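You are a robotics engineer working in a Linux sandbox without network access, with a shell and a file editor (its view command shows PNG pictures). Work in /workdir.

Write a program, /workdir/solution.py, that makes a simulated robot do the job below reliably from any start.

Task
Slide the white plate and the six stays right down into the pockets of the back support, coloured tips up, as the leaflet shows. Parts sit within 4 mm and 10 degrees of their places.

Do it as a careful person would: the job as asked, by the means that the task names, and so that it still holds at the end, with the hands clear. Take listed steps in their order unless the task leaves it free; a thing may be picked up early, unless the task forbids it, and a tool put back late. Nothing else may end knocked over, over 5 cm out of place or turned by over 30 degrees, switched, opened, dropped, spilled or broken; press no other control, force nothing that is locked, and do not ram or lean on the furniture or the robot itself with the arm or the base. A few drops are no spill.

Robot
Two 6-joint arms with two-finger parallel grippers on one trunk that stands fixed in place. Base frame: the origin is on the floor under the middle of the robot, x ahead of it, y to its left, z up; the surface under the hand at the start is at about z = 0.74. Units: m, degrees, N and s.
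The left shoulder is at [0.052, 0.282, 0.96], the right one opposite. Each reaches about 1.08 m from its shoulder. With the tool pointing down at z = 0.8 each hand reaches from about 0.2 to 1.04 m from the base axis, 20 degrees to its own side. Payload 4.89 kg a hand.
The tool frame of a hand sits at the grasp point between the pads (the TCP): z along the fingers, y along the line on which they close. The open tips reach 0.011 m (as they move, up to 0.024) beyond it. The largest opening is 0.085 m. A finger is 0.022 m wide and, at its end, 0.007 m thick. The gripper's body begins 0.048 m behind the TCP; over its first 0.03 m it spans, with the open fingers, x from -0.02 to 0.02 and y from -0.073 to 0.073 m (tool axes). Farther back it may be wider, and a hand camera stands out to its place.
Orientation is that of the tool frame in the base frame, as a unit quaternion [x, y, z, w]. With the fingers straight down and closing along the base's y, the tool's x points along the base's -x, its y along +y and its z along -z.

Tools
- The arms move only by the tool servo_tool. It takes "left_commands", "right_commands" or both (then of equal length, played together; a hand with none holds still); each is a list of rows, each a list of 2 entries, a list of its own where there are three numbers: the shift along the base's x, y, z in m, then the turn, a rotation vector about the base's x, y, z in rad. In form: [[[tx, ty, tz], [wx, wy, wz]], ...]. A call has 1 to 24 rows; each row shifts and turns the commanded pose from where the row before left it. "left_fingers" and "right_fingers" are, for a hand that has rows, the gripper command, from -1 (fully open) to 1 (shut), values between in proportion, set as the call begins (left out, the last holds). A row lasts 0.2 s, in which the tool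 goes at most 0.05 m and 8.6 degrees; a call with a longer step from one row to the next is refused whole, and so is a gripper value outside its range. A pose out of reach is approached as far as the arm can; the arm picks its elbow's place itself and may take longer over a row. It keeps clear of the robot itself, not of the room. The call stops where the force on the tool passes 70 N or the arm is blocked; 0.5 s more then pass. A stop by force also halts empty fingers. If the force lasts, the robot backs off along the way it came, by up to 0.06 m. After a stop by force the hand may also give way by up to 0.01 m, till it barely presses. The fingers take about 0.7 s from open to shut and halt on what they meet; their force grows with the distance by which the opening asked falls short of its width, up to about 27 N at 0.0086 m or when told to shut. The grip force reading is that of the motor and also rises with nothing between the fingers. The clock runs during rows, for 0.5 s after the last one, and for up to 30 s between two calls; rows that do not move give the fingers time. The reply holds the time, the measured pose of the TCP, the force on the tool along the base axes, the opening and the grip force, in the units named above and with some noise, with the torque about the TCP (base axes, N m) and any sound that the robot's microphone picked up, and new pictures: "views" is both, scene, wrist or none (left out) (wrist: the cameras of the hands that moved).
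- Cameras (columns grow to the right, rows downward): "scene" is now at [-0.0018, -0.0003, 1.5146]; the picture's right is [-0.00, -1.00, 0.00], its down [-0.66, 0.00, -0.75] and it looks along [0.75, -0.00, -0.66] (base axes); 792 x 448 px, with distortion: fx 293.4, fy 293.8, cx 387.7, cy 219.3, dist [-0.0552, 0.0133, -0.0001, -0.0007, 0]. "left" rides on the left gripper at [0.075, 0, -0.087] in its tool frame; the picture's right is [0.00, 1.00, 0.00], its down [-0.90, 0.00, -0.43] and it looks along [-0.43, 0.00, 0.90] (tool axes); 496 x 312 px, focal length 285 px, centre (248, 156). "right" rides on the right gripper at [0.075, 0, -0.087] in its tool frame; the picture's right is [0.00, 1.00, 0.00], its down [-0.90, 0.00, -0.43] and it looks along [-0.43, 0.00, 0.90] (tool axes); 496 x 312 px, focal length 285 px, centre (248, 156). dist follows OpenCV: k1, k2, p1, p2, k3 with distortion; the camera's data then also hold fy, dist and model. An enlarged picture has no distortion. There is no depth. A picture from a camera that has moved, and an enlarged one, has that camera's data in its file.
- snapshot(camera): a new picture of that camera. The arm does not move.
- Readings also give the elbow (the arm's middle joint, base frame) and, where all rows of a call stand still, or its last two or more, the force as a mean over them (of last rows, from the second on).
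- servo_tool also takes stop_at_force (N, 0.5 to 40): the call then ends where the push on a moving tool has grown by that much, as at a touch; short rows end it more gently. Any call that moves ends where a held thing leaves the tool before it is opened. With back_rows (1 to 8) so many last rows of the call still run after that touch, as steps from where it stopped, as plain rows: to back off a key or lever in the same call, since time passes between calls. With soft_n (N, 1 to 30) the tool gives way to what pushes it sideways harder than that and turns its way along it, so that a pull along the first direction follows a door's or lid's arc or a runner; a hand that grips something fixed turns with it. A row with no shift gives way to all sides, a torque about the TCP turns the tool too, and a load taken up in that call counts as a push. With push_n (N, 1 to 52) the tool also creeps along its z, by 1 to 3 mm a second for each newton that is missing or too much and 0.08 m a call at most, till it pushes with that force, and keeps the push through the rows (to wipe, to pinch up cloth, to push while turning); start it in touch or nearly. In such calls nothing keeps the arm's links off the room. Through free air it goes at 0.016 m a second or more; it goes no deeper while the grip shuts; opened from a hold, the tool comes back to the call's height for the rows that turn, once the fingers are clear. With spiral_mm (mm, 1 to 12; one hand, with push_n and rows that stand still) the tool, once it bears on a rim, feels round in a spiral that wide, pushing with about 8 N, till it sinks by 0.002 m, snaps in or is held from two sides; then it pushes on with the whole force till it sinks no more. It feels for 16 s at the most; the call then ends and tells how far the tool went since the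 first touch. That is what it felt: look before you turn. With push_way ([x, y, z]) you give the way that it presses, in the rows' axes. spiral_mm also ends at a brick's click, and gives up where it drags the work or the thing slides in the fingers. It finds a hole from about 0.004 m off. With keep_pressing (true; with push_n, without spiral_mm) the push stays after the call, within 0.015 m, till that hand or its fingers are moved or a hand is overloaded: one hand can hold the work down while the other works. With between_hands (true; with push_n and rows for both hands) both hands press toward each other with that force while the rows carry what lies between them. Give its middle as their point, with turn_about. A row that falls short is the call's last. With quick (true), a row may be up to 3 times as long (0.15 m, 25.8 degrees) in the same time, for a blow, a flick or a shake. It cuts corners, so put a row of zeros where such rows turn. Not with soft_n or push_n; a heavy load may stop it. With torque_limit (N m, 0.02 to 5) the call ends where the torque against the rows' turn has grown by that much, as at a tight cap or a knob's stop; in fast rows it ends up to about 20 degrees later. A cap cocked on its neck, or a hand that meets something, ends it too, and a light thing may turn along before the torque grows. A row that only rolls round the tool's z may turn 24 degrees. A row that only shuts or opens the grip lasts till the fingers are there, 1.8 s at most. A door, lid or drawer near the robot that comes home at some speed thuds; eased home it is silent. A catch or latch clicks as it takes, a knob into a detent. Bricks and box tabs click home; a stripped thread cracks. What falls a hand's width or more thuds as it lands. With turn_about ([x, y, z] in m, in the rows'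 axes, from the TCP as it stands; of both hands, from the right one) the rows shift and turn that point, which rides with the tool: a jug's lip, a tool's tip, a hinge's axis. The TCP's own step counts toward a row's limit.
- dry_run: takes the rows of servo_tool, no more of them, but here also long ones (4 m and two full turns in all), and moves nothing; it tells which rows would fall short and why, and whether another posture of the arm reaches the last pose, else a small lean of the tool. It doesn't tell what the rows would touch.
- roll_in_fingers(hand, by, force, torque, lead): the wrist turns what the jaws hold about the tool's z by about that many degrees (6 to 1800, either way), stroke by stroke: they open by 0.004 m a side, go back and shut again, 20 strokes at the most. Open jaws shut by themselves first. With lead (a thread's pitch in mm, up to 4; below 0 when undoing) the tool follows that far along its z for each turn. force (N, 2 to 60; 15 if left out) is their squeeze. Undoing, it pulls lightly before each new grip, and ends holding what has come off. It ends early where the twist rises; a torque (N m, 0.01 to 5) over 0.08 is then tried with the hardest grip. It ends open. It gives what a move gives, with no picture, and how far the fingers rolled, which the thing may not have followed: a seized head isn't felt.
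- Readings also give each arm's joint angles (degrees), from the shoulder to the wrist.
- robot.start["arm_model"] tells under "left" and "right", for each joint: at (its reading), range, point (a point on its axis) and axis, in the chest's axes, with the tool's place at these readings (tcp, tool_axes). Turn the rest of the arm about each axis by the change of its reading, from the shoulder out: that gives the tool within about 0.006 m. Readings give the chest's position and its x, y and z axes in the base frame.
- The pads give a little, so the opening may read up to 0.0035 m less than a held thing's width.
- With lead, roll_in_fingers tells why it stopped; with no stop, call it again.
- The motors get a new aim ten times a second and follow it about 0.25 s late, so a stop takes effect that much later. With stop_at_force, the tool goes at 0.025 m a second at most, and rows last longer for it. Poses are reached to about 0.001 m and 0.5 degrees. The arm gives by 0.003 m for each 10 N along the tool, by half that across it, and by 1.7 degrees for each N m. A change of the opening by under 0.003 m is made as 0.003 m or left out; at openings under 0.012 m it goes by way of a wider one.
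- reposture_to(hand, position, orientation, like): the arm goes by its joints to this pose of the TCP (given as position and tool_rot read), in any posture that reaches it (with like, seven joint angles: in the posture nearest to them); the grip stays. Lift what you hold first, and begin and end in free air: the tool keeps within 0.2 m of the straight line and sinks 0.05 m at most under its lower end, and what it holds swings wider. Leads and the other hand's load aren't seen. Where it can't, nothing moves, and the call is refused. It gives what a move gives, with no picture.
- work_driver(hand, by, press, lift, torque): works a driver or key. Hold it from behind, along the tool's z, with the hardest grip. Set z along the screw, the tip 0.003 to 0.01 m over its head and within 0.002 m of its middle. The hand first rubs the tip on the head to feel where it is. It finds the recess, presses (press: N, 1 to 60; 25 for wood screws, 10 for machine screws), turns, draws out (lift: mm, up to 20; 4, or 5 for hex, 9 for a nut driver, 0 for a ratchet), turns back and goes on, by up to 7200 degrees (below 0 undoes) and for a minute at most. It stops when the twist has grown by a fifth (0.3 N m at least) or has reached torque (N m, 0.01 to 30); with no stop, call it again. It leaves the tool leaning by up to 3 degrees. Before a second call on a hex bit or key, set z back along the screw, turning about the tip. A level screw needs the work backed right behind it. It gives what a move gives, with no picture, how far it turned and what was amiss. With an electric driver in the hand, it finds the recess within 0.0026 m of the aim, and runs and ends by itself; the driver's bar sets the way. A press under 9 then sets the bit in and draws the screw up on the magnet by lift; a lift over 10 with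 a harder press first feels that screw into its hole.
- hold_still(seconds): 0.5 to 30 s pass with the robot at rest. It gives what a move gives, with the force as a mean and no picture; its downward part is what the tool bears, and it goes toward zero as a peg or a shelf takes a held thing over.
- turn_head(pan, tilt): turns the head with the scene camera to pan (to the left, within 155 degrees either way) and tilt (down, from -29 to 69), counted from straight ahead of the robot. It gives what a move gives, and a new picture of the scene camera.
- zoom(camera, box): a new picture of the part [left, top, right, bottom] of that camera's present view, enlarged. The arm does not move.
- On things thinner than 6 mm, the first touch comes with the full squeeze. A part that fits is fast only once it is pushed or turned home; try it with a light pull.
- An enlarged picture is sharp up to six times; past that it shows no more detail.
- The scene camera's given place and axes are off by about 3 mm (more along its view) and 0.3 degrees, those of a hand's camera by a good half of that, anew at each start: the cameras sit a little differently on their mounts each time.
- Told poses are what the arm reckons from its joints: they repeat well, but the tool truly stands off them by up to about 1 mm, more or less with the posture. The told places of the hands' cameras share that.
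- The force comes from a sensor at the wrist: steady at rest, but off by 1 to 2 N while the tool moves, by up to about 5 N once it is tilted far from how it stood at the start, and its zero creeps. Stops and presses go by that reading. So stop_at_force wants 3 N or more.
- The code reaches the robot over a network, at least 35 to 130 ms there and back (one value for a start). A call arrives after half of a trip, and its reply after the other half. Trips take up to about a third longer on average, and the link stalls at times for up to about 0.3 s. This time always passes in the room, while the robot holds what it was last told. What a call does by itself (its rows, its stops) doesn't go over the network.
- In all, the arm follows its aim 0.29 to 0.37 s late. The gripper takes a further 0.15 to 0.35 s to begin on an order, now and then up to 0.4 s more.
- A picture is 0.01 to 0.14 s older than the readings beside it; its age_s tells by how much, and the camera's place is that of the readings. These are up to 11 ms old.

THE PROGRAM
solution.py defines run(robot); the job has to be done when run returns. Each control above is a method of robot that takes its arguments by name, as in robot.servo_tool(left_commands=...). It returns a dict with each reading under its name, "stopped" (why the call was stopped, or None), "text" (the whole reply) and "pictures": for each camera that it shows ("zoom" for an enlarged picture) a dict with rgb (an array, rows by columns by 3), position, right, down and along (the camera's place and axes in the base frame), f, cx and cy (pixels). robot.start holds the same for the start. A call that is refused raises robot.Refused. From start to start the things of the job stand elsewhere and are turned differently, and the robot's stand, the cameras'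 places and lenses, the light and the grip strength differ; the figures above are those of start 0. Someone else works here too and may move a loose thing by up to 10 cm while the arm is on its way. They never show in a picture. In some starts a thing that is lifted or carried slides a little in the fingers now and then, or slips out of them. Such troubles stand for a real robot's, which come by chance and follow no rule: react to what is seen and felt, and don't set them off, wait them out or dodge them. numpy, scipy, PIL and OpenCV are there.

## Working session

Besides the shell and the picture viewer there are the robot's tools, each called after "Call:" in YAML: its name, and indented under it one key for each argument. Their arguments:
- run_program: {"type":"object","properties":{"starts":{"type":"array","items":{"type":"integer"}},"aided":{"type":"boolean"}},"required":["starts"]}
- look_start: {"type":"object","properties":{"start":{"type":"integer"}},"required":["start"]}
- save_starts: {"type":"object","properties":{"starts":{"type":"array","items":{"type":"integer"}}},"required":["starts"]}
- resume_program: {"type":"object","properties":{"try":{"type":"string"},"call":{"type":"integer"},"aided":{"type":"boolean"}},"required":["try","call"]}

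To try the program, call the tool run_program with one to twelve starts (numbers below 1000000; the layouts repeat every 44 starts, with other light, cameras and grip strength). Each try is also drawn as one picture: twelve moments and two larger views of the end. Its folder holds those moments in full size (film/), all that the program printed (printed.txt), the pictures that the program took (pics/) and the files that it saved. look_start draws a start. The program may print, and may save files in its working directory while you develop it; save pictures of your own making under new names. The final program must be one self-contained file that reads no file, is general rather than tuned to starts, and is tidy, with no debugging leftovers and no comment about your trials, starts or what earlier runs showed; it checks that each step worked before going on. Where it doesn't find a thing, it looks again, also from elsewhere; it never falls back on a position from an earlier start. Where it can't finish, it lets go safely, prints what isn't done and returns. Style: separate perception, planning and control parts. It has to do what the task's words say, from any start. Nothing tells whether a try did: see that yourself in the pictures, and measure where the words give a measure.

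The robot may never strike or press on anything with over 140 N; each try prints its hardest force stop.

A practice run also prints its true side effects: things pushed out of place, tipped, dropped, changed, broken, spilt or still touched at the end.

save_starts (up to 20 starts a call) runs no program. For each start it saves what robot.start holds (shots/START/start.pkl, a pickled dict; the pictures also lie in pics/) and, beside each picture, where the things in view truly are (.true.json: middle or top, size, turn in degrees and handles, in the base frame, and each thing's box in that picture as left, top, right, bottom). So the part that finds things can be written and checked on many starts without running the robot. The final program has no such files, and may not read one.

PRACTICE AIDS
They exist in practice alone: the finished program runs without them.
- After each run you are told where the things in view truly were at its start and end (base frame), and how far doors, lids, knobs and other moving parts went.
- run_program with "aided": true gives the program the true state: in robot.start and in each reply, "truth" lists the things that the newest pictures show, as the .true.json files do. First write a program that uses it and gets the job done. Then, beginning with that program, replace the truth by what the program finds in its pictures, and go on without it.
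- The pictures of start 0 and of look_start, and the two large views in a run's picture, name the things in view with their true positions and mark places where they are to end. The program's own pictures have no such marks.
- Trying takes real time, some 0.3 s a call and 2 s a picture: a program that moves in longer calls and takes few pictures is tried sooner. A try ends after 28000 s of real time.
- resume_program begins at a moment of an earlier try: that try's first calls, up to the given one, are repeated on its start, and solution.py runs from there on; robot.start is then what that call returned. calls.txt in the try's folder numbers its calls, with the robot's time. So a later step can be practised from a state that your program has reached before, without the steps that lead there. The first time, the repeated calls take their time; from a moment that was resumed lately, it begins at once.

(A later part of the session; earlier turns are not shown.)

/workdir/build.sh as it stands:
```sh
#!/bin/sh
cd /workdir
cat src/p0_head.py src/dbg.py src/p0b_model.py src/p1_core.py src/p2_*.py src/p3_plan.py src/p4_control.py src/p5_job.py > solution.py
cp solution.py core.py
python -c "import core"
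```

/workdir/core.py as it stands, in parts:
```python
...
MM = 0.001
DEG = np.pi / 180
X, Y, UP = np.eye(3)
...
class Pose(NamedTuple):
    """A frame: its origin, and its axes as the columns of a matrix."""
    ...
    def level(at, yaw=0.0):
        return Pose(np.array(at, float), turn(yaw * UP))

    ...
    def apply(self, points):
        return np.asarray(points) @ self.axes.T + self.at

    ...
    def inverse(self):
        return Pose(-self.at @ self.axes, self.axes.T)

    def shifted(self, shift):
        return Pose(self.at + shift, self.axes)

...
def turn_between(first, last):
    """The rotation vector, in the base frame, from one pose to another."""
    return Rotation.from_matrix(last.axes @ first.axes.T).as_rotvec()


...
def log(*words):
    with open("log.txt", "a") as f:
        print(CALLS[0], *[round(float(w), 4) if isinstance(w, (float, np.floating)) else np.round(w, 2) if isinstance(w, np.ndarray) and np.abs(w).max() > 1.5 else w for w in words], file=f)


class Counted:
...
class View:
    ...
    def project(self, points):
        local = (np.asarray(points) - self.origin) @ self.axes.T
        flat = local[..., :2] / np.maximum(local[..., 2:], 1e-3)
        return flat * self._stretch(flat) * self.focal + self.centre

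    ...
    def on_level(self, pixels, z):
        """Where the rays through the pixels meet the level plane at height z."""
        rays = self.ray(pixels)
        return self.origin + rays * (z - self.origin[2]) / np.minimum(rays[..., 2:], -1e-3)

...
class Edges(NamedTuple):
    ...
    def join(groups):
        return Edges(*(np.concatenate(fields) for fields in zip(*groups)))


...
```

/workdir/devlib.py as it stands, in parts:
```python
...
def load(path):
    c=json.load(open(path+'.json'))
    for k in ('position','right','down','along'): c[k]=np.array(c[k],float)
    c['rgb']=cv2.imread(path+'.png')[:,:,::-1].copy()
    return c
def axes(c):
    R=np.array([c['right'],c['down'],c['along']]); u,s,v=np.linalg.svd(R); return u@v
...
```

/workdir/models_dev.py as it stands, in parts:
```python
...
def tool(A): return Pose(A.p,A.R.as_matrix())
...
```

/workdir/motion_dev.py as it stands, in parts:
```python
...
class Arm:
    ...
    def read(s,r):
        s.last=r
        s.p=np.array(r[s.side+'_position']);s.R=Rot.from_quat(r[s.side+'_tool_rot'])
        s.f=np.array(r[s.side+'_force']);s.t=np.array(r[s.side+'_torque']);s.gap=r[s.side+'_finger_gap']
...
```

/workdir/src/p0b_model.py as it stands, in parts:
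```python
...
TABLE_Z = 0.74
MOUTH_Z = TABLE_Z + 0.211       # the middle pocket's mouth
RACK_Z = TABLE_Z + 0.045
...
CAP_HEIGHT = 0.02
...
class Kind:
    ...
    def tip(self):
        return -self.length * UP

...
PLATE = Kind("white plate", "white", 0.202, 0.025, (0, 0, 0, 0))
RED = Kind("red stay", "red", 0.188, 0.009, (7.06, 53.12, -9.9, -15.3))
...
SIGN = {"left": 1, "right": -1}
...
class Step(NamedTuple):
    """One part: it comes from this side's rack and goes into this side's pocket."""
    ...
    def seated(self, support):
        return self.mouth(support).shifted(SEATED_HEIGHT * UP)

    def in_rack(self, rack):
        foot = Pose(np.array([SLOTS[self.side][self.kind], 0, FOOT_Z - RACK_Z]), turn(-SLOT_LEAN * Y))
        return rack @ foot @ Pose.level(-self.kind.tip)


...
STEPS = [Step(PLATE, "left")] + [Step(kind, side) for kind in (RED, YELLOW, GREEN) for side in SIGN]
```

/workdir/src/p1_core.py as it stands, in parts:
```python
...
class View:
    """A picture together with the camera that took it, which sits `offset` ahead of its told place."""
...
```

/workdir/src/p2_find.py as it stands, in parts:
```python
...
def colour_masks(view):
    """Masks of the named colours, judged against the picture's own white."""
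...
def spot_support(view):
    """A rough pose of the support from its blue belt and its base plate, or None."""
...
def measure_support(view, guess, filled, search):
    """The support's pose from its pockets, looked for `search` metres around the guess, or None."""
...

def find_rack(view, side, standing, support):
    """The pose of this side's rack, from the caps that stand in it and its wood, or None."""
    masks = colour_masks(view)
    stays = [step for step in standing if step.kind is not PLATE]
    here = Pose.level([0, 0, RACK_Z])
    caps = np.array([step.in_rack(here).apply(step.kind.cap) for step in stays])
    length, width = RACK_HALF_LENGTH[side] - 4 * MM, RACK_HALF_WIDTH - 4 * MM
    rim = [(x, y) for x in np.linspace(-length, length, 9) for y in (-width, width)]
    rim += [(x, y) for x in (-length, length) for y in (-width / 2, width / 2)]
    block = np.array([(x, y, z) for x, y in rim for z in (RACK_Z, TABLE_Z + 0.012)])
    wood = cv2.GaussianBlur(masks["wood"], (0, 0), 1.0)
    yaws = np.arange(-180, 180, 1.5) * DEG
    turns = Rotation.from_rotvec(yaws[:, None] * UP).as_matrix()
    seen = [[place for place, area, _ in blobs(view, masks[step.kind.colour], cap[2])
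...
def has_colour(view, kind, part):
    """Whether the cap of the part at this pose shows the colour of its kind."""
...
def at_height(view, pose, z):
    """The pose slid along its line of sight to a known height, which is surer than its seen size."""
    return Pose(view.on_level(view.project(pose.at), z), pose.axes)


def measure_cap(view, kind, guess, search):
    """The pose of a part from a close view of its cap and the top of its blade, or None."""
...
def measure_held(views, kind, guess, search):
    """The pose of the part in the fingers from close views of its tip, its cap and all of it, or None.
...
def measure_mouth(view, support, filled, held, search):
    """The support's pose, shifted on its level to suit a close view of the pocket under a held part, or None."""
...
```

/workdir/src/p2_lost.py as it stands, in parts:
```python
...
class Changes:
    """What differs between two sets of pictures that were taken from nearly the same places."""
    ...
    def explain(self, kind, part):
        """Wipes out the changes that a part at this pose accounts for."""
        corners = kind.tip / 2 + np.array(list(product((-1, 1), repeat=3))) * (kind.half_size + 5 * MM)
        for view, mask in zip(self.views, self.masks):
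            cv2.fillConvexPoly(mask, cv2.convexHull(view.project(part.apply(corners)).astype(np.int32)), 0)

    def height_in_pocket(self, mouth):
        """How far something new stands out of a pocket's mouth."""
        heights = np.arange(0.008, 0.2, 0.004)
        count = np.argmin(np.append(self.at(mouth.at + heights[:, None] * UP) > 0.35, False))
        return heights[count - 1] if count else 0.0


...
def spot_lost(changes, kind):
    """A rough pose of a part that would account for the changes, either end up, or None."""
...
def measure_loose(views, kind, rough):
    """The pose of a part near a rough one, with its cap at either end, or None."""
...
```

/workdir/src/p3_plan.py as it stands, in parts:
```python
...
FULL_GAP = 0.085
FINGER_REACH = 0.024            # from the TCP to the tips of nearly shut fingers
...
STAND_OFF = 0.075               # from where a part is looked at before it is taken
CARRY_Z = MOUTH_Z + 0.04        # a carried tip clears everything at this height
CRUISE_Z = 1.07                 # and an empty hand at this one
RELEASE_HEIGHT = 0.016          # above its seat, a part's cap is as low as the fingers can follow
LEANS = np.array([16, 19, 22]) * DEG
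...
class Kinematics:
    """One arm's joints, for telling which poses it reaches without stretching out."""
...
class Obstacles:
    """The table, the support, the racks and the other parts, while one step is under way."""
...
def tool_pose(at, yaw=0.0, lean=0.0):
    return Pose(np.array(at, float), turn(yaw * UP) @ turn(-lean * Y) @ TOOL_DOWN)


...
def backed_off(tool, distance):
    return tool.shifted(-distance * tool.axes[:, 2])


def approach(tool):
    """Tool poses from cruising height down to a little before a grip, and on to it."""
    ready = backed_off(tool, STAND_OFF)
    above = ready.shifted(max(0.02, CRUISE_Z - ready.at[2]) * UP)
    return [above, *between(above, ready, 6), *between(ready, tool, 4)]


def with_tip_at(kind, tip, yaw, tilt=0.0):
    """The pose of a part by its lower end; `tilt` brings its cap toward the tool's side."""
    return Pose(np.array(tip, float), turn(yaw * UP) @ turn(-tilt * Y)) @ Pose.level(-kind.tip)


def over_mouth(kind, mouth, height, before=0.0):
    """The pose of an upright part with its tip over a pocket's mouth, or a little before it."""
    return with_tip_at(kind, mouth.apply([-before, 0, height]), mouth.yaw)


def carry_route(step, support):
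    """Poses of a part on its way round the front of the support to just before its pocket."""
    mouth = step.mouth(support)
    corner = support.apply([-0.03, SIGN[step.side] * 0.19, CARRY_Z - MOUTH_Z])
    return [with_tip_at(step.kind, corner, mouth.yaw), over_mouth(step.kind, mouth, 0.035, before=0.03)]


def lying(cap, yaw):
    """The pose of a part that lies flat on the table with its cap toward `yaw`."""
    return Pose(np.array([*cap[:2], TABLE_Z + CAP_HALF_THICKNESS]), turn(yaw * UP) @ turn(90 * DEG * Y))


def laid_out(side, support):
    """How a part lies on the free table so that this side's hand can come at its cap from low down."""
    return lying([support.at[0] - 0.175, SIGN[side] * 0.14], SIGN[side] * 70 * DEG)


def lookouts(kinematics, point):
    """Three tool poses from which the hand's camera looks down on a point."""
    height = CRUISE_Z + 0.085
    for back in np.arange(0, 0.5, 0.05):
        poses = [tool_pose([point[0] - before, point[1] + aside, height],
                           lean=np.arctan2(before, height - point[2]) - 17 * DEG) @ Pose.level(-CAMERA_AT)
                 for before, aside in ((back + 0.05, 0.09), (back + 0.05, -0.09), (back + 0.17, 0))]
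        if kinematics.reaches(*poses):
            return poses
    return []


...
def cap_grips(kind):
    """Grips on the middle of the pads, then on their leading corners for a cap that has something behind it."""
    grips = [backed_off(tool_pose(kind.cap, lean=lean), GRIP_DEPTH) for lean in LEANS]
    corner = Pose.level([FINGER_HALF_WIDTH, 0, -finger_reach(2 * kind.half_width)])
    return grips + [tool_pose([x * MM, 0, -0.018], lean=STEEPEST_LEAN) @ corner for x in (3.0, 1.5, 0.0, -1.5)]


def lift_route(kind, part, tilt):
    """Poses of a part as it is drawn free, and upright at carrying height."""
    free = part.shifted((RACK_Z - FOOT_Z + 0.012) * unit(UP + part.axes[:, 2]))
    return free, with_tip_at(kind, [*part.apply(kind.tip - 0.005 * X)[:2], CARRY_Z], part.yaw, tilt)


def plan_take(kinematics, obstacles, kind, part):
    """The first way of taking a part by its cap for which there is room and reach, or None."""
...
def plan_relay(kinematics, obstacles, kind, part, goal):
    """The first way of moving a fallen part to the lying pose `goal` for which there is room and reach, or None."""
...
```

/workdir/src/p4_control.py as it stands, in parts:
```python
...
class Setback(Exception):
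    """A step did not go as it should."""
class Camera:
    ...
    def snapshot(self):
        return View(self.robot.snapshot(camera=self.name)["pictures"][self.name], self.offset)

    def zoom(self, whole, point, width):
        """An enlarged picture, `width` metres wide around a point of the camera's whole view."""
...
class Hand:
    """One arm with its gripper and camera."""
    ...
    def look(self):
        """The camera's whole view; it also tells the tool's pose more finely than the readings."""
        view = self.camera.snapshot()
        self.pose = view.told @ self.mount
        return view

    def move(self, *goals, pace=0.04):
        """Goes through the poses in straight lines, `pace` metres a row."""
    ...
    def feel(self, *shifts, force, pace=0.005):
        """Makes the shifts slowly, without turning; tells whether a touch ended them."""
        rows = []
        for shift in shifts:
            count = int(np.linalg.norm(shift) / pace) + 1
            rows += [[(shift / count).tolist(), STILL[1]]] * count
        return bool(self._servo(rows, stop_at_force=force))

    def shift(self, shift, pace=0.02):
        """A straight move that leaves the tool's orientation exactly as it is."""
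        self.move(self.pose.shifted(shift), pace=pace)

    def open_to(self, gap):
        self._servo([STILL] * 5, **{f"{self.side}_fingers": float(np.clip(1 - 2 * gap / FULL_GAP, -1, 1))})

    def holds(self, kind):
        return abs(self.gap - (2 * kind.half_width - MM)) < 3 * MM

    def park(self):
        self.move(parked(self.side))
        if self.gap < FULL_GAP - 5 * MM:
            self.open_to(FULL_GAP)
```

```bash
cd /workdir && cat > src/p5_job.py <<'E'
# ======================================================================================
# Control: the job
# ======================================================================================

class Job:
    ATTEMPTS = 8                # at each step

    def __init__(self, robot):
        self.robot = robot
        self.hands = {side: Hand(robot, side) for side in SIGN}
        self.head = Camera(robot, "scene")
        self.support = None
        self.racks = {}
        self.done = []
        self.before = None      # the slot of the part in work, and pictures of the table with it still there

    # ---- Finding things ----

    def survey(self):
        """Whole views of the table from the head and from the parked hands."""
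        return [self.head.snapshot()] + [hand.look() for hand in self.hands.values()]

    def cameras(self):
        """One camera after another for looking at the table, and last the head turned anew."""
        yield self.head
        yield from (hand.camera for hand in self.hands.values())
        self.robot.turn_head(pan=0, tilt=45)
        yield self.head

    def find_support(self):
        for camera in self.cameras():
            whole = camera.snapshot()
            rough = spot_support(camera.zoom(whole, TABLE_MIDDLE, 1.25))
            if rough is not None:
                close = camera.zoom(whole, rough.apply([0.04, 0, -0.1]), 0.5)
                found = measure_support(close, rough, self.done, 0.01)
                if found is not None:
                    self.support = at_height(close, found, MOUTH_Z)
                    return
        raise Setback("the back support is not in sight")

    def calibrate(self, hand):
        """Measures the support with the hand's camera, and the camera's offset by the support's known height."""
        for before in (0.0, 0.03, -0.02, 0.06):
            hand.move(self.support @ tool_pose([-before, 0, 0.21], lean=LEANS[0]))
            view = hand.camera.zoom(hand.look(), self.support.apply([0.015, 0, 0]), 0.29)
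            support = measure_support(view, self.support, self.done, 0.018)
            if support is not None:
                hand.camera.offset += (MOUTH_Z - support.at[2]) / view.axes[2, 2]
                hand.support = support.shifted(hand.camera.offset * view.axes[2])
                log("calibrated", hand.side, hand.camera.offset / MM, hand.support.at, hand.support.yaw / DEG, self.support.at)
                return
        raise Setback(f"the {hand.side} hand's camera does not make out the pockets")

    def find_racks(self, step, camera):
        """Notes where the racks that still hold stays are now; tells whether this step's rack was seen."""
        view = camera.zoom(camera.snapshot(), TABLE_MIDDLE, 1.25)
        seen = {side: find_rack(view, side, [step, *step.later], self.support) for side in SIGN}
        self.racks.update({side: rack for side, rack in seen.items() if rack is not None})
        return seen[step.side] is not None

    def sight_cap(self, hand, kind, guess, search):
        view = hand.camera.zoom(hand.look(), guess.apply([0, 0, -0.02]), 0.14)
        part = measure_cap(view, kind, guess, search)
        if part is None:
            raise Setback("it is not where it was seen")
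        return at_height(view, part, guess.at[2])

    def sight_loose(self, hand, kind, rough):
        """Looks at a rough pose from three sides; gives the pose of the part there, or None."""
        middle, views = rough.apply(kind.tip / 2), []
        for pose in lookouts(hand.kinematics, middle):
            hand.move(pose)
            views.append(hand.camera.zoom(hand.look(), middle, kind.length + 0.2))
        return measure_loose(views, kind, rough) if views else None

    def sight_load(self, hand, kind, swing):
        """Measures the held part anew; gives the close view of its tip."""
        for search in (swing, 12 * DEG):
            whole = hand.look()
            if not hand.holds(kind):
                raise Setback("it slipped out of the fingers")
            guess = hand.pose @ hand.load
            tip_view = hand.camera.zoom(whole, guess.apply(kind.tip), 0.085 if search < 5 * DEG else 0.15)
            cap_view = hand.camera.zoom(whole, guess.apply([0, 0, -0.025]), 0.09)
            part = measure_held([tip_view, cap_view, whole], kind, guess, search)
            if part is not None:
                slide = (guess.inverse() @ part).apply(kind.cap) - kind.cap
                if abs(slide[2]) > 1.2 * MM: log("SLID", slide / MM, turn_between(guess, part) / DEG)
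                hand.load = hand.pose.inverse() @ part
                return tip_view
        raise Setback("it is not seen in the fingers")

    def sight_tip(self, step, hand):
        """Measures the held part and its pocket in one picture; gives their poses and that picture."""
        view = self.sight_load(hand, step.kind, 1 * DEG)
        part = hand.pose @ hand.load
        support = measure_mouth(view, hand.support, self.done, (step.kind, part), 5 * MM)
        if support is None:
            raise Setback("its pocket is not seen")
        hand.support = support
        rel = step.mouth(support).inverse() @ part
        log("tip", rel.apply(step.kind.tip) / MM, Rotation.from_matrix(rel.axes).as_rotvec() / DEG)
        return part, step.mouth(support), view

    # ---- Taking a part ----

    def grip(self, hand, kind, plan, search):
        """Closes in on a part's cap by sight, and shuts the fingers on it."""
        hand.open_to(plan.opening)
        hand.move(approach(plan.part @ plan.grip)[0], backed_off(plan.part @ plan.grip, STAND_OFF))
        part = self.sight_cap(hand, kind, plan.part, search)
        hand.move(backed_off(part @ plan.grip, 0.04))
        part = self.sight_cap(hand, kind, part, 0.005)
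        hand.reach(part @ plan.grip)
        part = self.sight_cap(hand, kind, part, 0.005)
        log("grip error", (part @ plan.grip).inverse().apply(hand.pose.at) / MM)
        hand.load = hand.pose.inverse() @ part
        hand.shut_on(2 * kind.half_width)

    def lift(self, hand, kind, tilt):
        part = hand.pose @ hand.load
        free, high = lift_route(kind, part, tilt)
        hand.shift(free.at - part.at, pace=0.01)
        hand.move(high @ hand.load.inverse(), pace=0.03)

    def fetch(self, step, hand):
        """Takes the part out of its rack."""
        if not any(self.find_racks(step, camera) for camera in self.cameras()):
            raise Setback("its rack is not in sight")
        slot, views = step.in_rack(self.racks[step.side]), self.survey()
        plan = plan_take(hand.kinematics, Obstacles(hand.support, self.racks, step), step.kind, slot)
        if plan is None:
            raise Setback("the hand cannot get at it")
        try:
            self.grip(hand, step.kind, plan, 0.018)
        finally:
            self.before = (slot, views) if hand.load is not None else None
        self.lift(hand, step.kind, plan.tilt)

    def search(self, step, hand, changes):
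        """Looks for a lost part wherever something has changed, and last in its slot."""
        changes.explain(step.kind, self.before[0])
        for _ in range(3):
            rough = spot_lost(changes, step.kind)
            if rough is None:
                break
            part = self.sight_loose(hand, step.kind, rough)
            if part is not None:
                return part
            changes.explain(step.kind, rough)
        return self.sight_loose(hand, step.kind, step.in_rack(self.racks[step.side]))

    def relay(self, hand, plan):
        """Picks a fallen part up from above and lays it flat on the free table."""
        hand.open_to(plan.opening)
        hand.move(approach(plan.tool)[0], backed_off(plan.tool, STAND_OFF), backed_off(plan.tool, 0.03))
        hand.reach(plan.tool)
        hand.shut_on(plan.width)
        lifted, over, down = plan.route
        hand.shift(lifted.at - plan.tool.at, pace=0.01)
        hand.move(over, down.shifted(0.02 * UP), pace=0.02)
        hand.feel(down.at - hand.pose.at, force=4)
        hand.open_to(plan.width + 0.016)
        hand.shift((CRUISE_Z - hand.pose.at[2]) * UP, pace=0.03)
        hand.open_to(FULL_GAP)

    def retrieve(self, step, hand, changes):
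        """Takes up a part that has slipped out, wherever it has come to rest."""
        kind, goal = step.kind, laid_out(step.side, hand.support)
        self.find_racks(step, self.head)
        obstacles = Obstacles(hand.support, self.racks, step)
        part = self.search(step, hand, changes)
        for _ in range(3):
            if part is None:
                raise Setback("it is nowhere to be seen")
            ready = ready_to_take(part, goal)
            plan = ready and plan_take(hand.kinematics, obstacles, kind, ready)
            if plan:
                log("NOTE take", plan.part.at, plan.grip.at / MM, plan.opening, plan.tilt / DEG)
                self.grip(hand, kind, plan, 0.006)
                self.lift(hand, kind, plan.tilt)
                return
            plan = plan_relay(hand.kinematics, obstacles, kind, part, goal)
            if plan is None:
                break
            log("NOTE relay", part.inverse().apply(plan.tool.at) / MM, plan.tool.axes[:, 2], plan.width, plan.opening, plan.route[0].at[2] - plan.tool.at[2])
            self.relay(hand, plan)
            part = self.sight_loose(hand, kind, goal)
        raise Setback("the hand cannot get at it")

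    # ---- Putting it in ----

    def enter(self, step, hand):
        """Brings the tip into the mouth of its pocket, correcting by sight at each stop."""
        kind, aim = step.kind, np.zeros(3)
        hand.move(*[part @ hand.load.inverse() for part in carry_route(step, hand.support)], pace=0.03)
        self.sight_load(hand, kind, 3 * DEG)
        hand.move(over_mouth(kind, step.mouth(hand.support), 0.015) @ hand.load.inverse(), pace=0.01)
        for _ in range(14):
            part, mouth, _ = self.sight_tip(step, hand)
            way, askew = mouth.apply(aim) - part.apply(kind.tip), turn_between(part, mouth)
            if np.linalg.norm(askew[:2]) > 0.8 * DEG or abs(askew[2]) > 1.2 * DEG:
                hand.move(over_mouth(kind, mouth, 0.012) @ hand.load.inverse(), pace=0.005)
            elif way[2] < -0.007:
                hand.shift(way + 0.0045 * UP, pace=0.005)
            elif way[2] > -0.003:
                hand.shift(way + 0.006 * UP, pace=0.005)
            elif not hand.feel(way + 0.002 * UP, np.zeros(3), -0.014 * UP, force=4, pace=0.002):
                return
            else:
                part, mouth, view = self.sight_tip(step, hand)
                touch = mouth.inverse().apply(view.on_level(view.project(part.apply(kind.tip)), mouth.at[2]))
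                log("RIM", touch / MM)
                aim[0] -= 0.5 * MM * np.sign(touch[0])
                hand.shift(0.009 * UP, pace=0.005)
        raise Setback("its tip does not find the pocket")

    def slide_down(self, step, hand):
        """Follows the part down its pocket, giving way where it binds, and lets go."""
        give = np.zeros(3)
        for force in (6, 8, 10, 12):
            part = hand.pose @ hand.load
            depth = part.at[2] - step.seated(hand.support).at[2] - RELEASE_HEIGHT
            if depth < 0.002 or not hand.feel(give, -depth * part.axes[:, 2], force=force):
                break
            if not hand.holds(step.kind):
                raise Setback("it slipped out of the fingers")
            give = 0.2 * MM * hand.force * [1, 1, 0]
        else:
            raise Setback("it jams in its pocket")
        log("down", hand.force)
        hand.open_to(2 * step.kind.half_width + 0.008)
        hand.load = None
        hand.shift(0.05 * UP)

    def press_home(self, step, hand, proud):
        """Presses on a cap that stands at most `proud` above its seat; the touch tells that it is right down."""
        touching = step.seated(hand.support) @ tool_pose(FINGER_REACH * UP)
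        hand.open_to(0)
        hand.move(touching.shifted((proud + 0.04) * UP), touching.shifted((proud + 0.008) * UP))
        for force in (5, 12, 20):
            touched = hand.feel((touching.at[2] - 0.006 - hand.pose.at[2]) * UP, force=force, pace=0.003)
            height = hand.pose.at[2] - touching.at[2]
            log("press", touched, height / MM, hand.force)
            if height < 1.5 * MM:
                break
        hand.shift(0.07 * UP)
        if not (touched and -3.5 * MM < height < 2 * MM):
            raise Setback("it is not felt at its seat")

    # ---- Getting out of trouble ----

    def lay_down(self, step, hand):
        """Lays the held part on the free table and lets go."""
        kind, goal = step.kind, laid_out(step.side, hand.support)
        upright = with_tip_at(kind, [*goal.apply(kind.tip)[:2], CARRY_Z], goal.yaw)
        hand.move(upright @ hand.load.inverse(), (goal @ cap_grips(kind)[-1]).shifted(0.1 * UP), pace=0.03)
        hand.feel(-0.1 * UP, force=4)
        hand.load = None

    def withdraw(self, step, hand, keep):
        """Brings the hand up and away from the work; a part that it still holds is kept or laid down."""
        if hand.load is not None and hand.holds(step.kind):
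            hand.shift(max(0.0, CARRY_Z - (hand.pose @ hand.load).apply(step.kind.tip)[2]) * UP, pace=0.01)
            if keep:
                return
            self.lay_down(step, hand)
        hand.load = None
        if hand.pose.at[2] < CRUISE_Z:
            hand.open_to(hand.gap + 0.01)
            hand.move(backed_off(hand.pose, STAND_OFF), approach(hand.pose)[0], pace=0.02)
        hand.park()

    # ---- The steps ----

    def attempt(self, step, hand):
        """Goes on with a step from however things stand."""
        if self.before is None:
            self.fetch(step, hand)
        elif hand.load is None:
            changes = Changes(self.before[1], self.survey())
            height = changes.height_in_pocket(step.mouth(hand.support))
            log("NOTE in pocket", height)
            if height > CAP_HEIGHT / 2:
                return self.press_home(step, hand, height)
            self.retrieve(step, hand, changes)
        self.enter(step, hand)
        self.slide_down(step, hand)
        return self.press_home(step, hand, RELEASE_HEIGHT)

    def place(self, step):
        hand, self.before = self.hands[step.side], None
        for count in range(1, self.ATTEMPTS + 1):
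            try:
                self.attempt(step, hand)
                self.done.append(step)
                return hand.park()
            except (Setback, self.robot.Refused) as trouble:
                print(f"The {step}: {trouble}")
                log("FAILED", trouble)
                self.withdraw(step, hand, keep=count % 2 == 1)
        raise Setback(f"the {step} could not be put in")

    def check(self):
        """Strikes off any part whose cap does not show at its seat."""
        unseen = self.done
        for camera in self.cameras():
            view = camera.zoom(camera.snapshot(), self.support.at, 0.45)
            unseen = [step for step in unseen if not has_colour(view, step.kind, step.seated(self.support))]
            log("unseen", [str(step) for step in unseen])
            if not unseen:
                break
        self.done = [step for step in self.done if step not in unseen]

    def work(self):
        for hand in self.hands.values():
            hand.park()
        self.find_support()
        for hand in self.hands.values():
            self.calibrate(hand)
            hand.park()
        for step in STEPS:
            log("=====", str(step))
            self.place(step)
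        self.check()


def run(robot):
    robot = Counted(robot)
    job = Job(robot)
    try:
        job.work()
    except (Setback, robot.Refused) as trouble:
        print(f"Stopped: {trouble}")
    left = [str(step) for step in STEPS if step not in job.done]
    print("Not done: " + ", ".join(left) if left else "The plate and all six stays are right down in their pockets.")
E
python - <<'E'
def sub(path, old, new):
    s=open(path).read(); assert s.count(old)==1,(path,old,s.count(old)); open(path,'w').write(s.replace(old,new))
sub('src/p4_control.py','''    def holds(self, kind):''','''    def reach(self, goal):
        """Goes the last bit to a grip, ready to stop at a touch."""
        if self.feel(goal.at - self.pose.at, force=4) and np.linalg.norm(goal.at - self.pose.at) > 5 * MM:
            raise Setback("the fingers met something on their way")

    def shut_on(self, width):
        self.open_to(0)
        log("gap", self.gap / MM, self.force)
        if not max(width - 5 * MM, 2 * MM) < self.gap < width + 2 * MM:
            raise Setback("the fingers did not close on it")

    def holds(self, kind):''')
sub('src/p0b_model.py','''MOUTH_Z = TABLE_Z''','''TABLE_MIDDLE = np.array([0.78, 0.04, TABLE_Z + 0.1])    # where to begin looking
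MOUTH_Z = TABLE_Z''')
sub('src/p2_find.py','''def find_rack(view, side, standing, support):
    """The pose of this side's rack, from the caps that stand in it and its wood, or None."""
    masks = colour_masks(view)
    stays = [step for step in standing if step.kind is not PLATE]
    here = Pose.level([0, 0, RACK_Z])
    caps = np.array([step.in_rack(here).apply(step.kind.cap) for step in stays])''','''def find_rack(view, side, standing, support):
    """The pose of this side's rack, from the caps that stand in it and its wood, or None."""
    masks = colour_masks(view)
    stays = [step for step in standing if step.side == side and step.kind is not PLATE]
    here = Pose.level([0, 0, RACK_Z])
    caps = [step.in_rack(here).apply(step.kind.cap) for step in stays]''')
sub('src/p3_plan.py','''def lookouts(''','''def ready_to_take(part, goal):
    """The part's pose if its cap is raised, or if it lies flat about as `goal` does; else None."""
    if part.axes[2, 2] > 0.5:
        return part
    flat = lying(part.at, np.arctan2(part.axes[1, 2], part.axes[0, 2]))
    near = np.linalg.norm(part.at - goal.at) < 0.05 and part.axes[:, 2] @ goal.axes[:, 2] > np.cos(15 * DEG)
    return flat if near and abs(part.axes[2, 0]) > np.cos(40 * DEG) else None


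def lookouts(''')
E
./build.sh && cat > t_plan.py <<'E'
from core import *
import pickle,json,glob,time,core
core.log=lambda *a:None
for s in sorted(int(d.split('/')[1]) for d in glob.glob('shots/*') if d.split('/')[1].isdigit()):
    st=pickle.load(open(f'shots/{s}/start.pkl','rb'))
    T=json.load(open(glob.glob(f'shots/{s}/pics/*scene.true.json')[0]))
    T=T if isinstance(T,list) else T['things']
    if s==0: print([t['name'] for t in T])
    racks={}
    for t in T:
        if 'holder' in t['name']:
            side='left' if t['size'][1]>0.2 else 'right'
            yaw=(t['yaw']+90+90)%180-90
            racks[side]=Pose.level([*t['centre'][:2],RACK_Z],yaw*DEG)
        if 'support' in t['name']: c=t['centre']
    sup=Pose.level([0.66 if c[0]<0.78 else 0.71,round(c[1]*20)/20,MOUTH_Z])
    K={side:Kinematics(st,side) for side in SIGN}
    out=[];t0=time.time()
    for step in STEPS:
        p=plan_take(K[step.side],Obstacles(sup,racks,step),step.kind,step.in_rack(racks[step.side]))
        out.append('NONE' if p is None else f"{np.degrees(np.arcsin(p.grip.axes[0,2])):.0f}/{p.opening*1000:.0f}/{p.tilt/DEG:.0f}")
    print(s,sup.at,out,round(time.time()-t0,1))
E
python t_plan.py
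```

```text
['lumbar plate', 'red tipped stay', 'red tipped stay', 'yellow tipped stay', 'yellow tipped stay', 'green tipped stay', 'green tipped stay']Traceback (most recent call last):
  File "/workdir/t_plan.py", line 16, in <module>
    sup=Pose.level([0.66 if c[0]<0.78 else 0.71,round(c[1]*20)/20,MOUTH_Z])
                            ^
NameError: name 'c' is not defined
```

```bash
cd /workdir && ls shots | tr '\n' ' '; python - <<'E'
s=open('t_plan.py').read()
a=s.index("    T=json.load"); b=s.index("    K={")
s=s[:a]+'''    v=View(st['pictures']['scene'])
    sup=spot_support(v)
    sup=Pose.level([0.66 if sup.at[0]<0.685 else 0.71,round(sup.at[1]*20)/20,MOUTH_Z])
    T=json.load(open(glob.glob(f'shots/{s}/pics/*scene.true.json')[0]))
    racks={}
    for side in SIGN:
        P={t['name'].split()[0]:np.array(t['centre']) for t in T if SIGN[side]*(t['centre'][1]-sup.at[1])>0}
        if 'red' not in P or 'yellow' not in P: print('hidden',P); break
        d=P['red']-P['yellow'];yaw=np.arctan2(d[1],d[0])
        r=Pose.level([0,0,RACK_Z],yaw);c=Step(RED,side).in_rack(r).apply(RED.tip/2)
        racks[side]=r.shifted((P['red']-c)*[1,1,0])
    if len(racks)<2: continue
'''+s[b:]
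open('t_plan.py','w').write(s)
E
python t_plan.py
```

```text
0 1 10 11 12 13 14 15 16 17 18 19 2 3 4 5 6 7 8 9 Traceback (most recent call last):
  File "/workdir/t_plan.py", line 12, in <module>
    P={t['name'].split()[0]:np.array(t['centre']) for t in T if SIGN[side]*(t['centre'][1]-sup.at[1])>0}
                                                                            ~^^^^^^^^^^
TypeError: string indices must be integers, not 'str'
```

```bash
cd /workdir && sed -i "s/^    racks={}$/    T=T['things'];racks={}/" t_plan.py && python t_plan.py
```

```text
0 [0.66  0.    0.951] ['16/76/2', '16/44/2', '16/44/2', '16/44/2', '16/44/2', '16/44/2', '16/44/2'] 0.0
1 [0.66  0.05  0.951] ['16/76/2', '16/44/2', '16/44/2', '16/44/2', '16/44/2', '16/44/2', '16/44/2'] 0.0
2 [ 0.66  -0.05   0.951] ['16/76/2', '16/44/2', '16/44/2', '16/44/2', '16/44/2', '16/44/2', '16/44/2'] 0.0
3 [0.66  0.15  0.951] ['16/76/2', '16/44/2', '16/44/2', '16/44/2', '16/44/2', '16/44/2', '16/44/2'] 0.0
4 [0.71  0.    0.951] ['16/76/2', '16/44/2', '16/44/2', '16/44/2', '16/44/2', '16/44/2', '16/44/2'] 0.0
5 [ 0.66  -0.05   0.951] ['16/76/12', '16/44/2', '16/44/2', '16/44/2', '16/44/2', '16/44/2', '16/44/2'] 0.1
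6 [0.66  0.1   0.951] ['16/76/2', '16/44/2', '16/44/2', '16/44/2', '16/44/2', '16/44/2', '16/44/2'] 0.0
7 [0.66  0.1   0.951] ['16/76/2', '16/44/2', '16/44/2', '16/44/2', '16/44/2', '16/44/2', '16/44/2'] 0.0
8 [0.66  0.05  0.951] ['16/76/2', '16/44/2', '16/44/2', '16/44/2', '16/44/2', '16/44/2', '16/44/2'] 0.0
9 [ 0.66  -0.05   0.951] ['16/76/2', '16/44/2', '16/44/2', '16/44/2', '16/44/2', '16/44/2', '16/44/2'] 0.0
10 [0.71  0.    0.951] ['16/76/12', '16/44/2', '16/44/2', '16/44/2', '16/44/2', '16/44/2', '16/44/2'] 0.1
11 [ 0.66  -0.05   0.951] ['16/76/2', '16/44/2', '16/44/2', '16/44/2', '16/44/2', '16/44/2', '16/44/2'] 0.0
12 [0.66  0.1   0.951] ['16/76/2', '16/44/2', '16/44/2', '16/44/2', '16/44/2', '16/44/2', '16/44/2'] 0.0
13 [0.66  0.1   0.951] ['16/76/2', '16/44/2', '16/44/2', '16/44/2', '16/44/2', '16/44/2', '16/44/2'] 0.0
14 [0.66  0.05  0.951] ['16/76/2', '16/44/2', '16/44/2', '16/44/2', '16/44/2', '16/44/2', '16/44/2'] 0.0
15 [0.66  0.15  0.951] ['16/76/2', '16/44/2', '16/44/2', '16/44/2', '16/44/2', '16/44/2', '16/44/2'] 0.0
16 [0.66  0.05  0.951] ['16/76/12', '16/44/2', '16/44/2', '16/44/2', '16/44/2', '16/44/2', '16/44/2'] 0.1
17 [0.66  0.05  0.951] ['16/76/2', '16/44/2', '16/44/2', '16/44/2', '16/44/2', '16/44/2', '16/44/2'] 0.0
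18 [0.71  0.1   0.951] ['16/76/12', '16/44/2', '16/44/2', '16/44/2', '16/44/2', '16/44/2', '16/44/2'] 0.1
19 [0.66  0.05  0.951] ['16/76/2', '16/44/2', '16/44/2', '16/44/2', '16/44/2', '16/44/2', '16/44/2'] 0.0
```

Call:
run_program:
  starts: [47,13,17]

```text
start 47: the program ran to its end; ended at 370 s after 295 calls; force stops 0; side effects: none; picture: runs/017_start47/film.png
truly, at the start (base frame, m): lumbar plate middle [0.82, 0.385, 0.849], turned -98.0 degrees; red tipped stay middle [0.717, 0.4, 0.842], turned -98.0 degrees; red tipped stay middle [0.809, -0.138, 0.842], turned -106.0 degrees; yellow tipped stay middle [0.666, 0.407, 0.829], turned -98.0 degrees; yellow tipped stay middle [0.759, -0.124, 0.829], turned -106.0 degrees; green tipped stay middle [0.71, -0.109, 0.815], turned -106.0 degrees; green tipped stay middle [0.77, 0.392, 0.815], turned -98.0 degrees; short stay holder middle [0.761, -0.125, 0.762], turned -106.0 degrees; long stay holder middle [0.746, 0.396, 0.762], turned -98.0 degrees
truly, at the end (base frame, m): lumbar plate middle [0.66, 0.15, 0.871], turned -90.0 degrees; red tipped stay middle [0.458, 0.065, 0.743], turned 160.0 degrees; red tipped stay middle [0.809, -0.138, 0.842], turned -106.0 degrees; yellow tipped stay middle [0.666, 0.401, 0.829], turned -96.0 degrees; yellow tipped stay middle [0.759, -0.124, 0.829], turned -106.0 degrees; green tipped stay middle [0.71, -0.109, 0.815], turned -106.0 degrees; green tipped stay middle [0.775, 0.39, 0.815], turned -96.0 degrees
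The left red stay: the left arm stopped: stopped in row 8 (left hand): the held thing left the tool; the commanded pose is now the measured one
The left red stay: it is not where it was seen
The left red stay: it is not where it was seen
The left red stay: it is not where it was seen
The left red stay: it is not where it was seen
The left red stay: it is not where it was seen
The left red stay: it is nowhere to be seen
The left red stay: the left arm stopped: stopped in row 5 (left hand): the held thing left the tool; the commanded pose is now the measured one
Stopped: the left red stay could not be put in
Not done: left red stay, right red stay, left yellow stay, right yellow stay, left green stay, right green stay

start 13: the program ran to its end; ended at 400 s after 298 calls; force stops 0; side effects: none; picture: runs/017_start13/film.png
truly, at the start (base frame, m): lumbar plate middle [0.795, 0.349, 0.849], turned -78.0 degrees; red tipped stay middle [0.694, 0.327, 0.842], turned -78.0 degrees; red tipped stay middle [0.801, -0.14, 0.842], turned -83.0 degrees; yellow tipped stay middle [0.643, 0.316, 0.829], turned -78.0 degrees; yellow tipped stay middle [0.75, -0.146, 0.829], turned -83.0 degrees; green tipped stay middle [0.699, -0.152, 0.815], turned -83.0 degrees; green tipped stay middle [0.745, 0.338, 0.815], turned -78.0 degrees; long stay holder middle [0.722, 0.333, 0.762], turned -78.0 degrees; short stay holder middle [0.752, -0.146, 0.762], turned -83.0 degrees
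truly, at the end (base frame, m): lumbar plate middle [0.66, 0.1, 0.871], turned -90.0 degrees; red tipped stay middle [0.666, 0.153, 0.868], turned -105.0 degrees; red tipped stay middle [0.667, 0.047, 0.868], turned -75.0 degrees; yellow tipped stay middle [0.682, 0.189, 0.865], turned -118.0 degrees; yellow tipped stay middle [0.682, 0.011, 0.865], turned -63.0 degrees; green tipped stay middle [0.707, -0.022, 0.862], turned -44.0 degrees; green tipped stay middle [0.706, 0.223, 0.863], turned -136.0 degrees
The plate and all six stays are right down in their pockets.

start 17: the program ran to its end; ended at 371 s after 299 calls; force stops 0; side effects: none; picture: runs/017_start17/film.png
truly, at the start (base frame, m): lumbar plate middle [0.737, 0.281, 0.849], turned -87.0 degrees; red tipped stay middle [0.634, 0.275, 0.842], turned -87.0 degrees; red tipped stay middle [0.837, -0.202, 0.842], turned -102.0 degrees; yellow tipped stay middle [0.582, 0.272, 0.829], turned -87.0 degrees; yellow tipped stay middle [0.787, -0.191, 0.829], turned -102.0 degrees; green tipped stay middle [0.736, -0.18, 0.815], turned -102.0 degrees; green tipped stay middle [0.686, 0.278, 0.815], turned -87.0 degrees; long stay holder middle [0.662, 0.277, 0.762], turned -87.0 degrees
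truly, at the end (base frame, m): lumbar plate middle [0.66, 0.05, 0.871], turned -90.0 degrees; red tipped stay middle [0.667, 0.103, 0.868], turned -105.0 degrees; red tipped stay middle [0.667, -0.003, 0.868], turned -75.0 degrees; yellow tipped stay middle [0.682, 0.14, 0.865], turned -118.0 degrees; yellow tipped stay middle [0.682, -0.04, 0.865], turned -61.0 degrees; green tipped stay middle [0.706, -0.072, 0.862], turned -44.0 degrees; green tipped stay middle [0.706, 0.172, 0.863], turned -135.0 degrees
The plate and all six stays are right down in their pockets.
```

```bash
cd /workdir && sed -n '/===== left red/,$p' runs/017_start47/log.txt | cut -c1-210 | head -70; echo; sed -n '1,/===== left red/p' runs/017_start13/log.txt | cut -c1-210 | tail -36
```

```text
54 ===== left red stay
56 rack left 1.5423 (array([0.74 , 0.398, 0.785]), np.float64(-7.499999999999999))
56 rack right 1.5369 (array([ 0.759, -0.123,  0.785]), np.float64(-16.5))
63 upright [0.717 0.398 0.934] [-0.14 -1.9  -7.57] 1.0 True
66 upright [0.717 0.398 0.935] [-0.31 -1.81 -7.71] 1.0 True
69 upright [0.717 0.398 0.936] [-0.3  -1.64 -8.16] 1.0 True
69 grip error [ 0.315 -0.599 -0.381]
70 gap 17.9 [-0.3 -0.8  0. ]
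72 TEXT heard: thud
72 stopped stopped in row 8 (left hand): the held thing left the tool; the commanded pose is now the measured one [0.707 0.399 1.178] [-0.2 -1.2 -0.2] 0.0
72 FAILED the left arm stopped: stopped in row 8 (left hand): the held thing left the tool; the commanded pose is now the measured one
77 NOTE in pocket 0.0
79 rack left 1.3342 (array([0.74 , 0.398, 0.785]), np.float64(-7.499999999999999))
79 rack right 1.5525 (array([ 0.757, -0.122,  0.785]), np.float64(-15.000000000000002))
79 spot 0.17 [0.758 0.398 0.896] [ 0.649  0.087 -0.756] 22
88 loose [0.37  0.432] [0.722 0.395 0.948] [-0.532  0.093  0.842] [-0.223 -0.974 -0.033] [np.True_, np.False_, np.True_]
88 NOTE take [0.722 0.395 0.948] [-2.76 -0.   -0.39] 0.044 2.0
92 upright [0.716 0.398 0.94 ] [ -0.04 -32.66  -8.71] 0.5 True
92 FAILED it is not where it was seen
99 NOTE in pocket 0.0
101 rack left 1.3309 (array([0.739, 0.398, 0.785]), np.float64(-7.499999999999999))
101 rack right 1.5513 (array([ 0.757, -0.122,  0.785]), np.float64(-16.5))
101 spot 0.1862 [0.771 0.398 0.881] [-0.644 -0.055  0.763] 24
110 loose [0.432 0.329] [0.724 0.396 0.944] [-0.549 -0.014  0.836] [0.08  0.994 0.069] [np.True_, np.True_, np.True_]
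110 NOTE take [0.724 0.396 0.944] [-2.76 -0.   -0.39] 0.044 2.0
114 upright [0.723 0.396 0.944] [  6.64 -32.61 -12.29] 0.4231 True
114 FAILED it is not where it was seen
121 NOTE in pocket 0.0
123 rack left 1.3323 (array([0.739, 0.398, 0.785]), np.float64(-7.499999999999999))
123 rack right 1.5531 (array([ 0.757, -0.122,  0.785]), np.float64(-16.5))
123 spot 0.1775 [0.761 0.397 0.892] [-0.636 -0.049  0.77 ] 25
132 loose [0.432 0.343] [0.723 0.396 0.947] [-0.543  0.037  0.839] [0.18  0.981 0.073] [np.True_, np.True_, np.True_]
132 NOTE take [0.723 0.396 0.947] [-2.76 -0.   -0.39] 0.044 2.0
136 upright [0.715 0.398 0.942] [  1.68 -32.91  -8.54] 0.3846 True
136 FAILED it is not where it was seen
143 NOTE in pocket 0.0
145 rack left 1.3312 (array([0.739, 0.398, 0.785]), np.float64(-7.499999999999999))
145 rack right 1.5378 (array([ 0.759, -0.123,  0.785]), np.float64(-16.5))
145 spot 0.1842 [0.764 0.399 0.889] [ 0.636  0.051 -0.77 ] 23
154 loose [0.344 0.442] [0.723 0.396 0.947] [-0.547  0.004  0.837] [-0.114 -0.991 -0.069] [np.True_, np.True_, np.True_]
154 NOTE take [0.723 0.396 0.947] [-2.76 -0.   -0.39] 0.044 2.0
158 upright [0.725 0.396 0.948] [  0.69 -33.15  -3.01] 0.2308 False
158 FAILED it is not where it was seen
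165 NOTE in pocket 0.0
167 rack left 1.3299 (array([0.739, 0.398, 0.785]), np.float64(-7.499999999999999))
167 rack right 1.5319 (array([ 0.759, -0.123,  0.785]), np.float64(-16.5))
167 spot 0.1812 [0.767 0.396 0.882] [ 0.631  0.047 -0.774] 23
176 loose [0.362 0.428] [0.724 0.396 0.945] [-0.549 -0.032  0.835] [0.045 0.997 0.067] [np.True_, np.True_, np.True_]
176 NOTE take [0.724 0.396 0.945] [-2.76 -0.   -0.39] 0.044 2.0
180 upright [0.714 0.396 0.94 ] [  3.1  -33.11  -3.62] 0.5769 True
183 upright [0.7   0.395 0.941] [  2.25 -33.23  -1.51] 0.7692 True
186 upright [0.672 0.394 0.943] [  0.44 -33.32   3.1 ] 0.4231 True
186 FAILED it is not where it was seen
193 NOTE in pocket 0.0
195 rack left 1.3309 (array([0.739, 0.398, 0.785]), np.float64(-7.499999999999999))
195 rack right 1.5416 (array([ 0.758, -0.123,  0.785]), np.float64(-16.5))
195 spot 0.1673 [0.746 0.394 0.907] [-0.632 -0.051  0.774] 26
204 loose [0.347 0.361] [0.789 0.392 0.852] [ 0.572 -0.023 -0.82 ] [-0.007  0.999 -0.033] [np.False_, np.False_, np.True_]
204 NOTE relay [ -10.71    0.   -101.96] [-0.424 -0.033 -0.905] 0.018 0.038 0.08
208 gap 19.4 [0.2 2.3 0.6]
212 stopped stopped in row 4 (left hand): the force on the tool changed by as much as was asked; the commanded pose now lies on the row's line, as far along as the tool got [0.451 0.044 0.766] [ 0.2 -0.4  1.7] 
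224 loose [0.247 0.352] [ 0.435 -0.002  0.746] [-0.352 -0.936  0.009] [ 0.872 -0.331 -0.36 ] [np.False_, np.False_, np.False_]
224 FAILED it is nowhere to be seen
228 NOTE in pocket 0.0
230 rack left 1.1768 (array([0.738, 0.395, 0.785]), np.float64(-6.000000000000001))
230 rack right 1.536 (array([ 0.758, -0.123,  0.785]), np.float64(-16.5))
230 spot 0.8349 [0.477 0.124 0.747] [-0.338 -0.941  0.001] 416
239 loose [0.718 0.503] [0.451 0.038 0.745] [-0.348 -0.937  0.008] [ 0.896 -0.335 -0.292] [np.True_, np.True_, np.True_]
239 NOTE relay [-19.05  -5.82 -10.  ] [-0.003 -0.007 -1.   ] 0.018 0.038 0.03
244 gap 17.9 [0.2 0.3 0.4]

5 support [ 1.239  0.183 -0.536] [-0.018  0.037  0.067] 127 128
8 support [-0.209 -0.288  0.065] [-0.027 -0.019 -0.041] 96 96
8 calibrated left 0.0867 [0.658 0.101 0.951] 0.0261 [0.655 0.1   0.951]
12 support [-0.007  0.19  -1.127] [-0.041  0.019  0.054] 96 96
12 calibrated right -1.5046 [0.659 0.098 0.951] 0.1211 [0.655 0.1   0.951]
13 ===== white plate
15 rack left 1.406 (array([0.719, 0.333, 0.785]), np.float64(12.0))
15 rack right 1.435 (array([ 0.75 , -0.145,  0.785]), np.float64(6.000000000000001))
22 upright [0.791 0.35  0.949] [-0.11 -1.92 12.54] 1.0 True
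25 upright [0.79  0.35  0.949] [-0.11 -1.96 12.43] 1.0 True
28 upright [0.79 0.35 0.95] [-0.16 -1.96 13.23] 0.9231 True
28 grip error [ 0.492  0.118 -0.166]
29 gap 50.0 [0.2 0.9 0. ]
35 held [-0.005 -0.185 -0.351] [ 0.119 -0.13  -0.775] 0.0063 [1.    1.    0.958]
39 held [-0.001 -0.078  0.268] [-0.007 -0.104 -0.085] 0.0287 [1. 1. 1.]
39 mouth [-0.012  0.111 -0.003] [-0.001 -0.002  0.013] 27 27
39 tip [-0.3  -0.43 14.47] [-0.095 -0.001 -0.185]
43 held [-0.001  0.084 -0.185] [-0.028  0.105  0.036] -0.0523 [1.    1.    0.958]
43 mouth [ 0.043  0.251 -0.007] [ 0.    -0.001 -0.058] 24 24
43 tip [ 0.58 -0.55  5.37] [-0.113  0.113 -0.093]
46 down [ 0.7  1.5 -0.2]
51 stopped stopped in row 10 (left hand): the force on the tool changed by as much as was asked; the commanded pose now lies on the row's line, as far along as the tool got [0.658 0.101 0.996] [-0.4 -0.1  1.7] 
51 press True -0.2898 [-0.4 -0.1  1.7]
54 ===== left red stay
```

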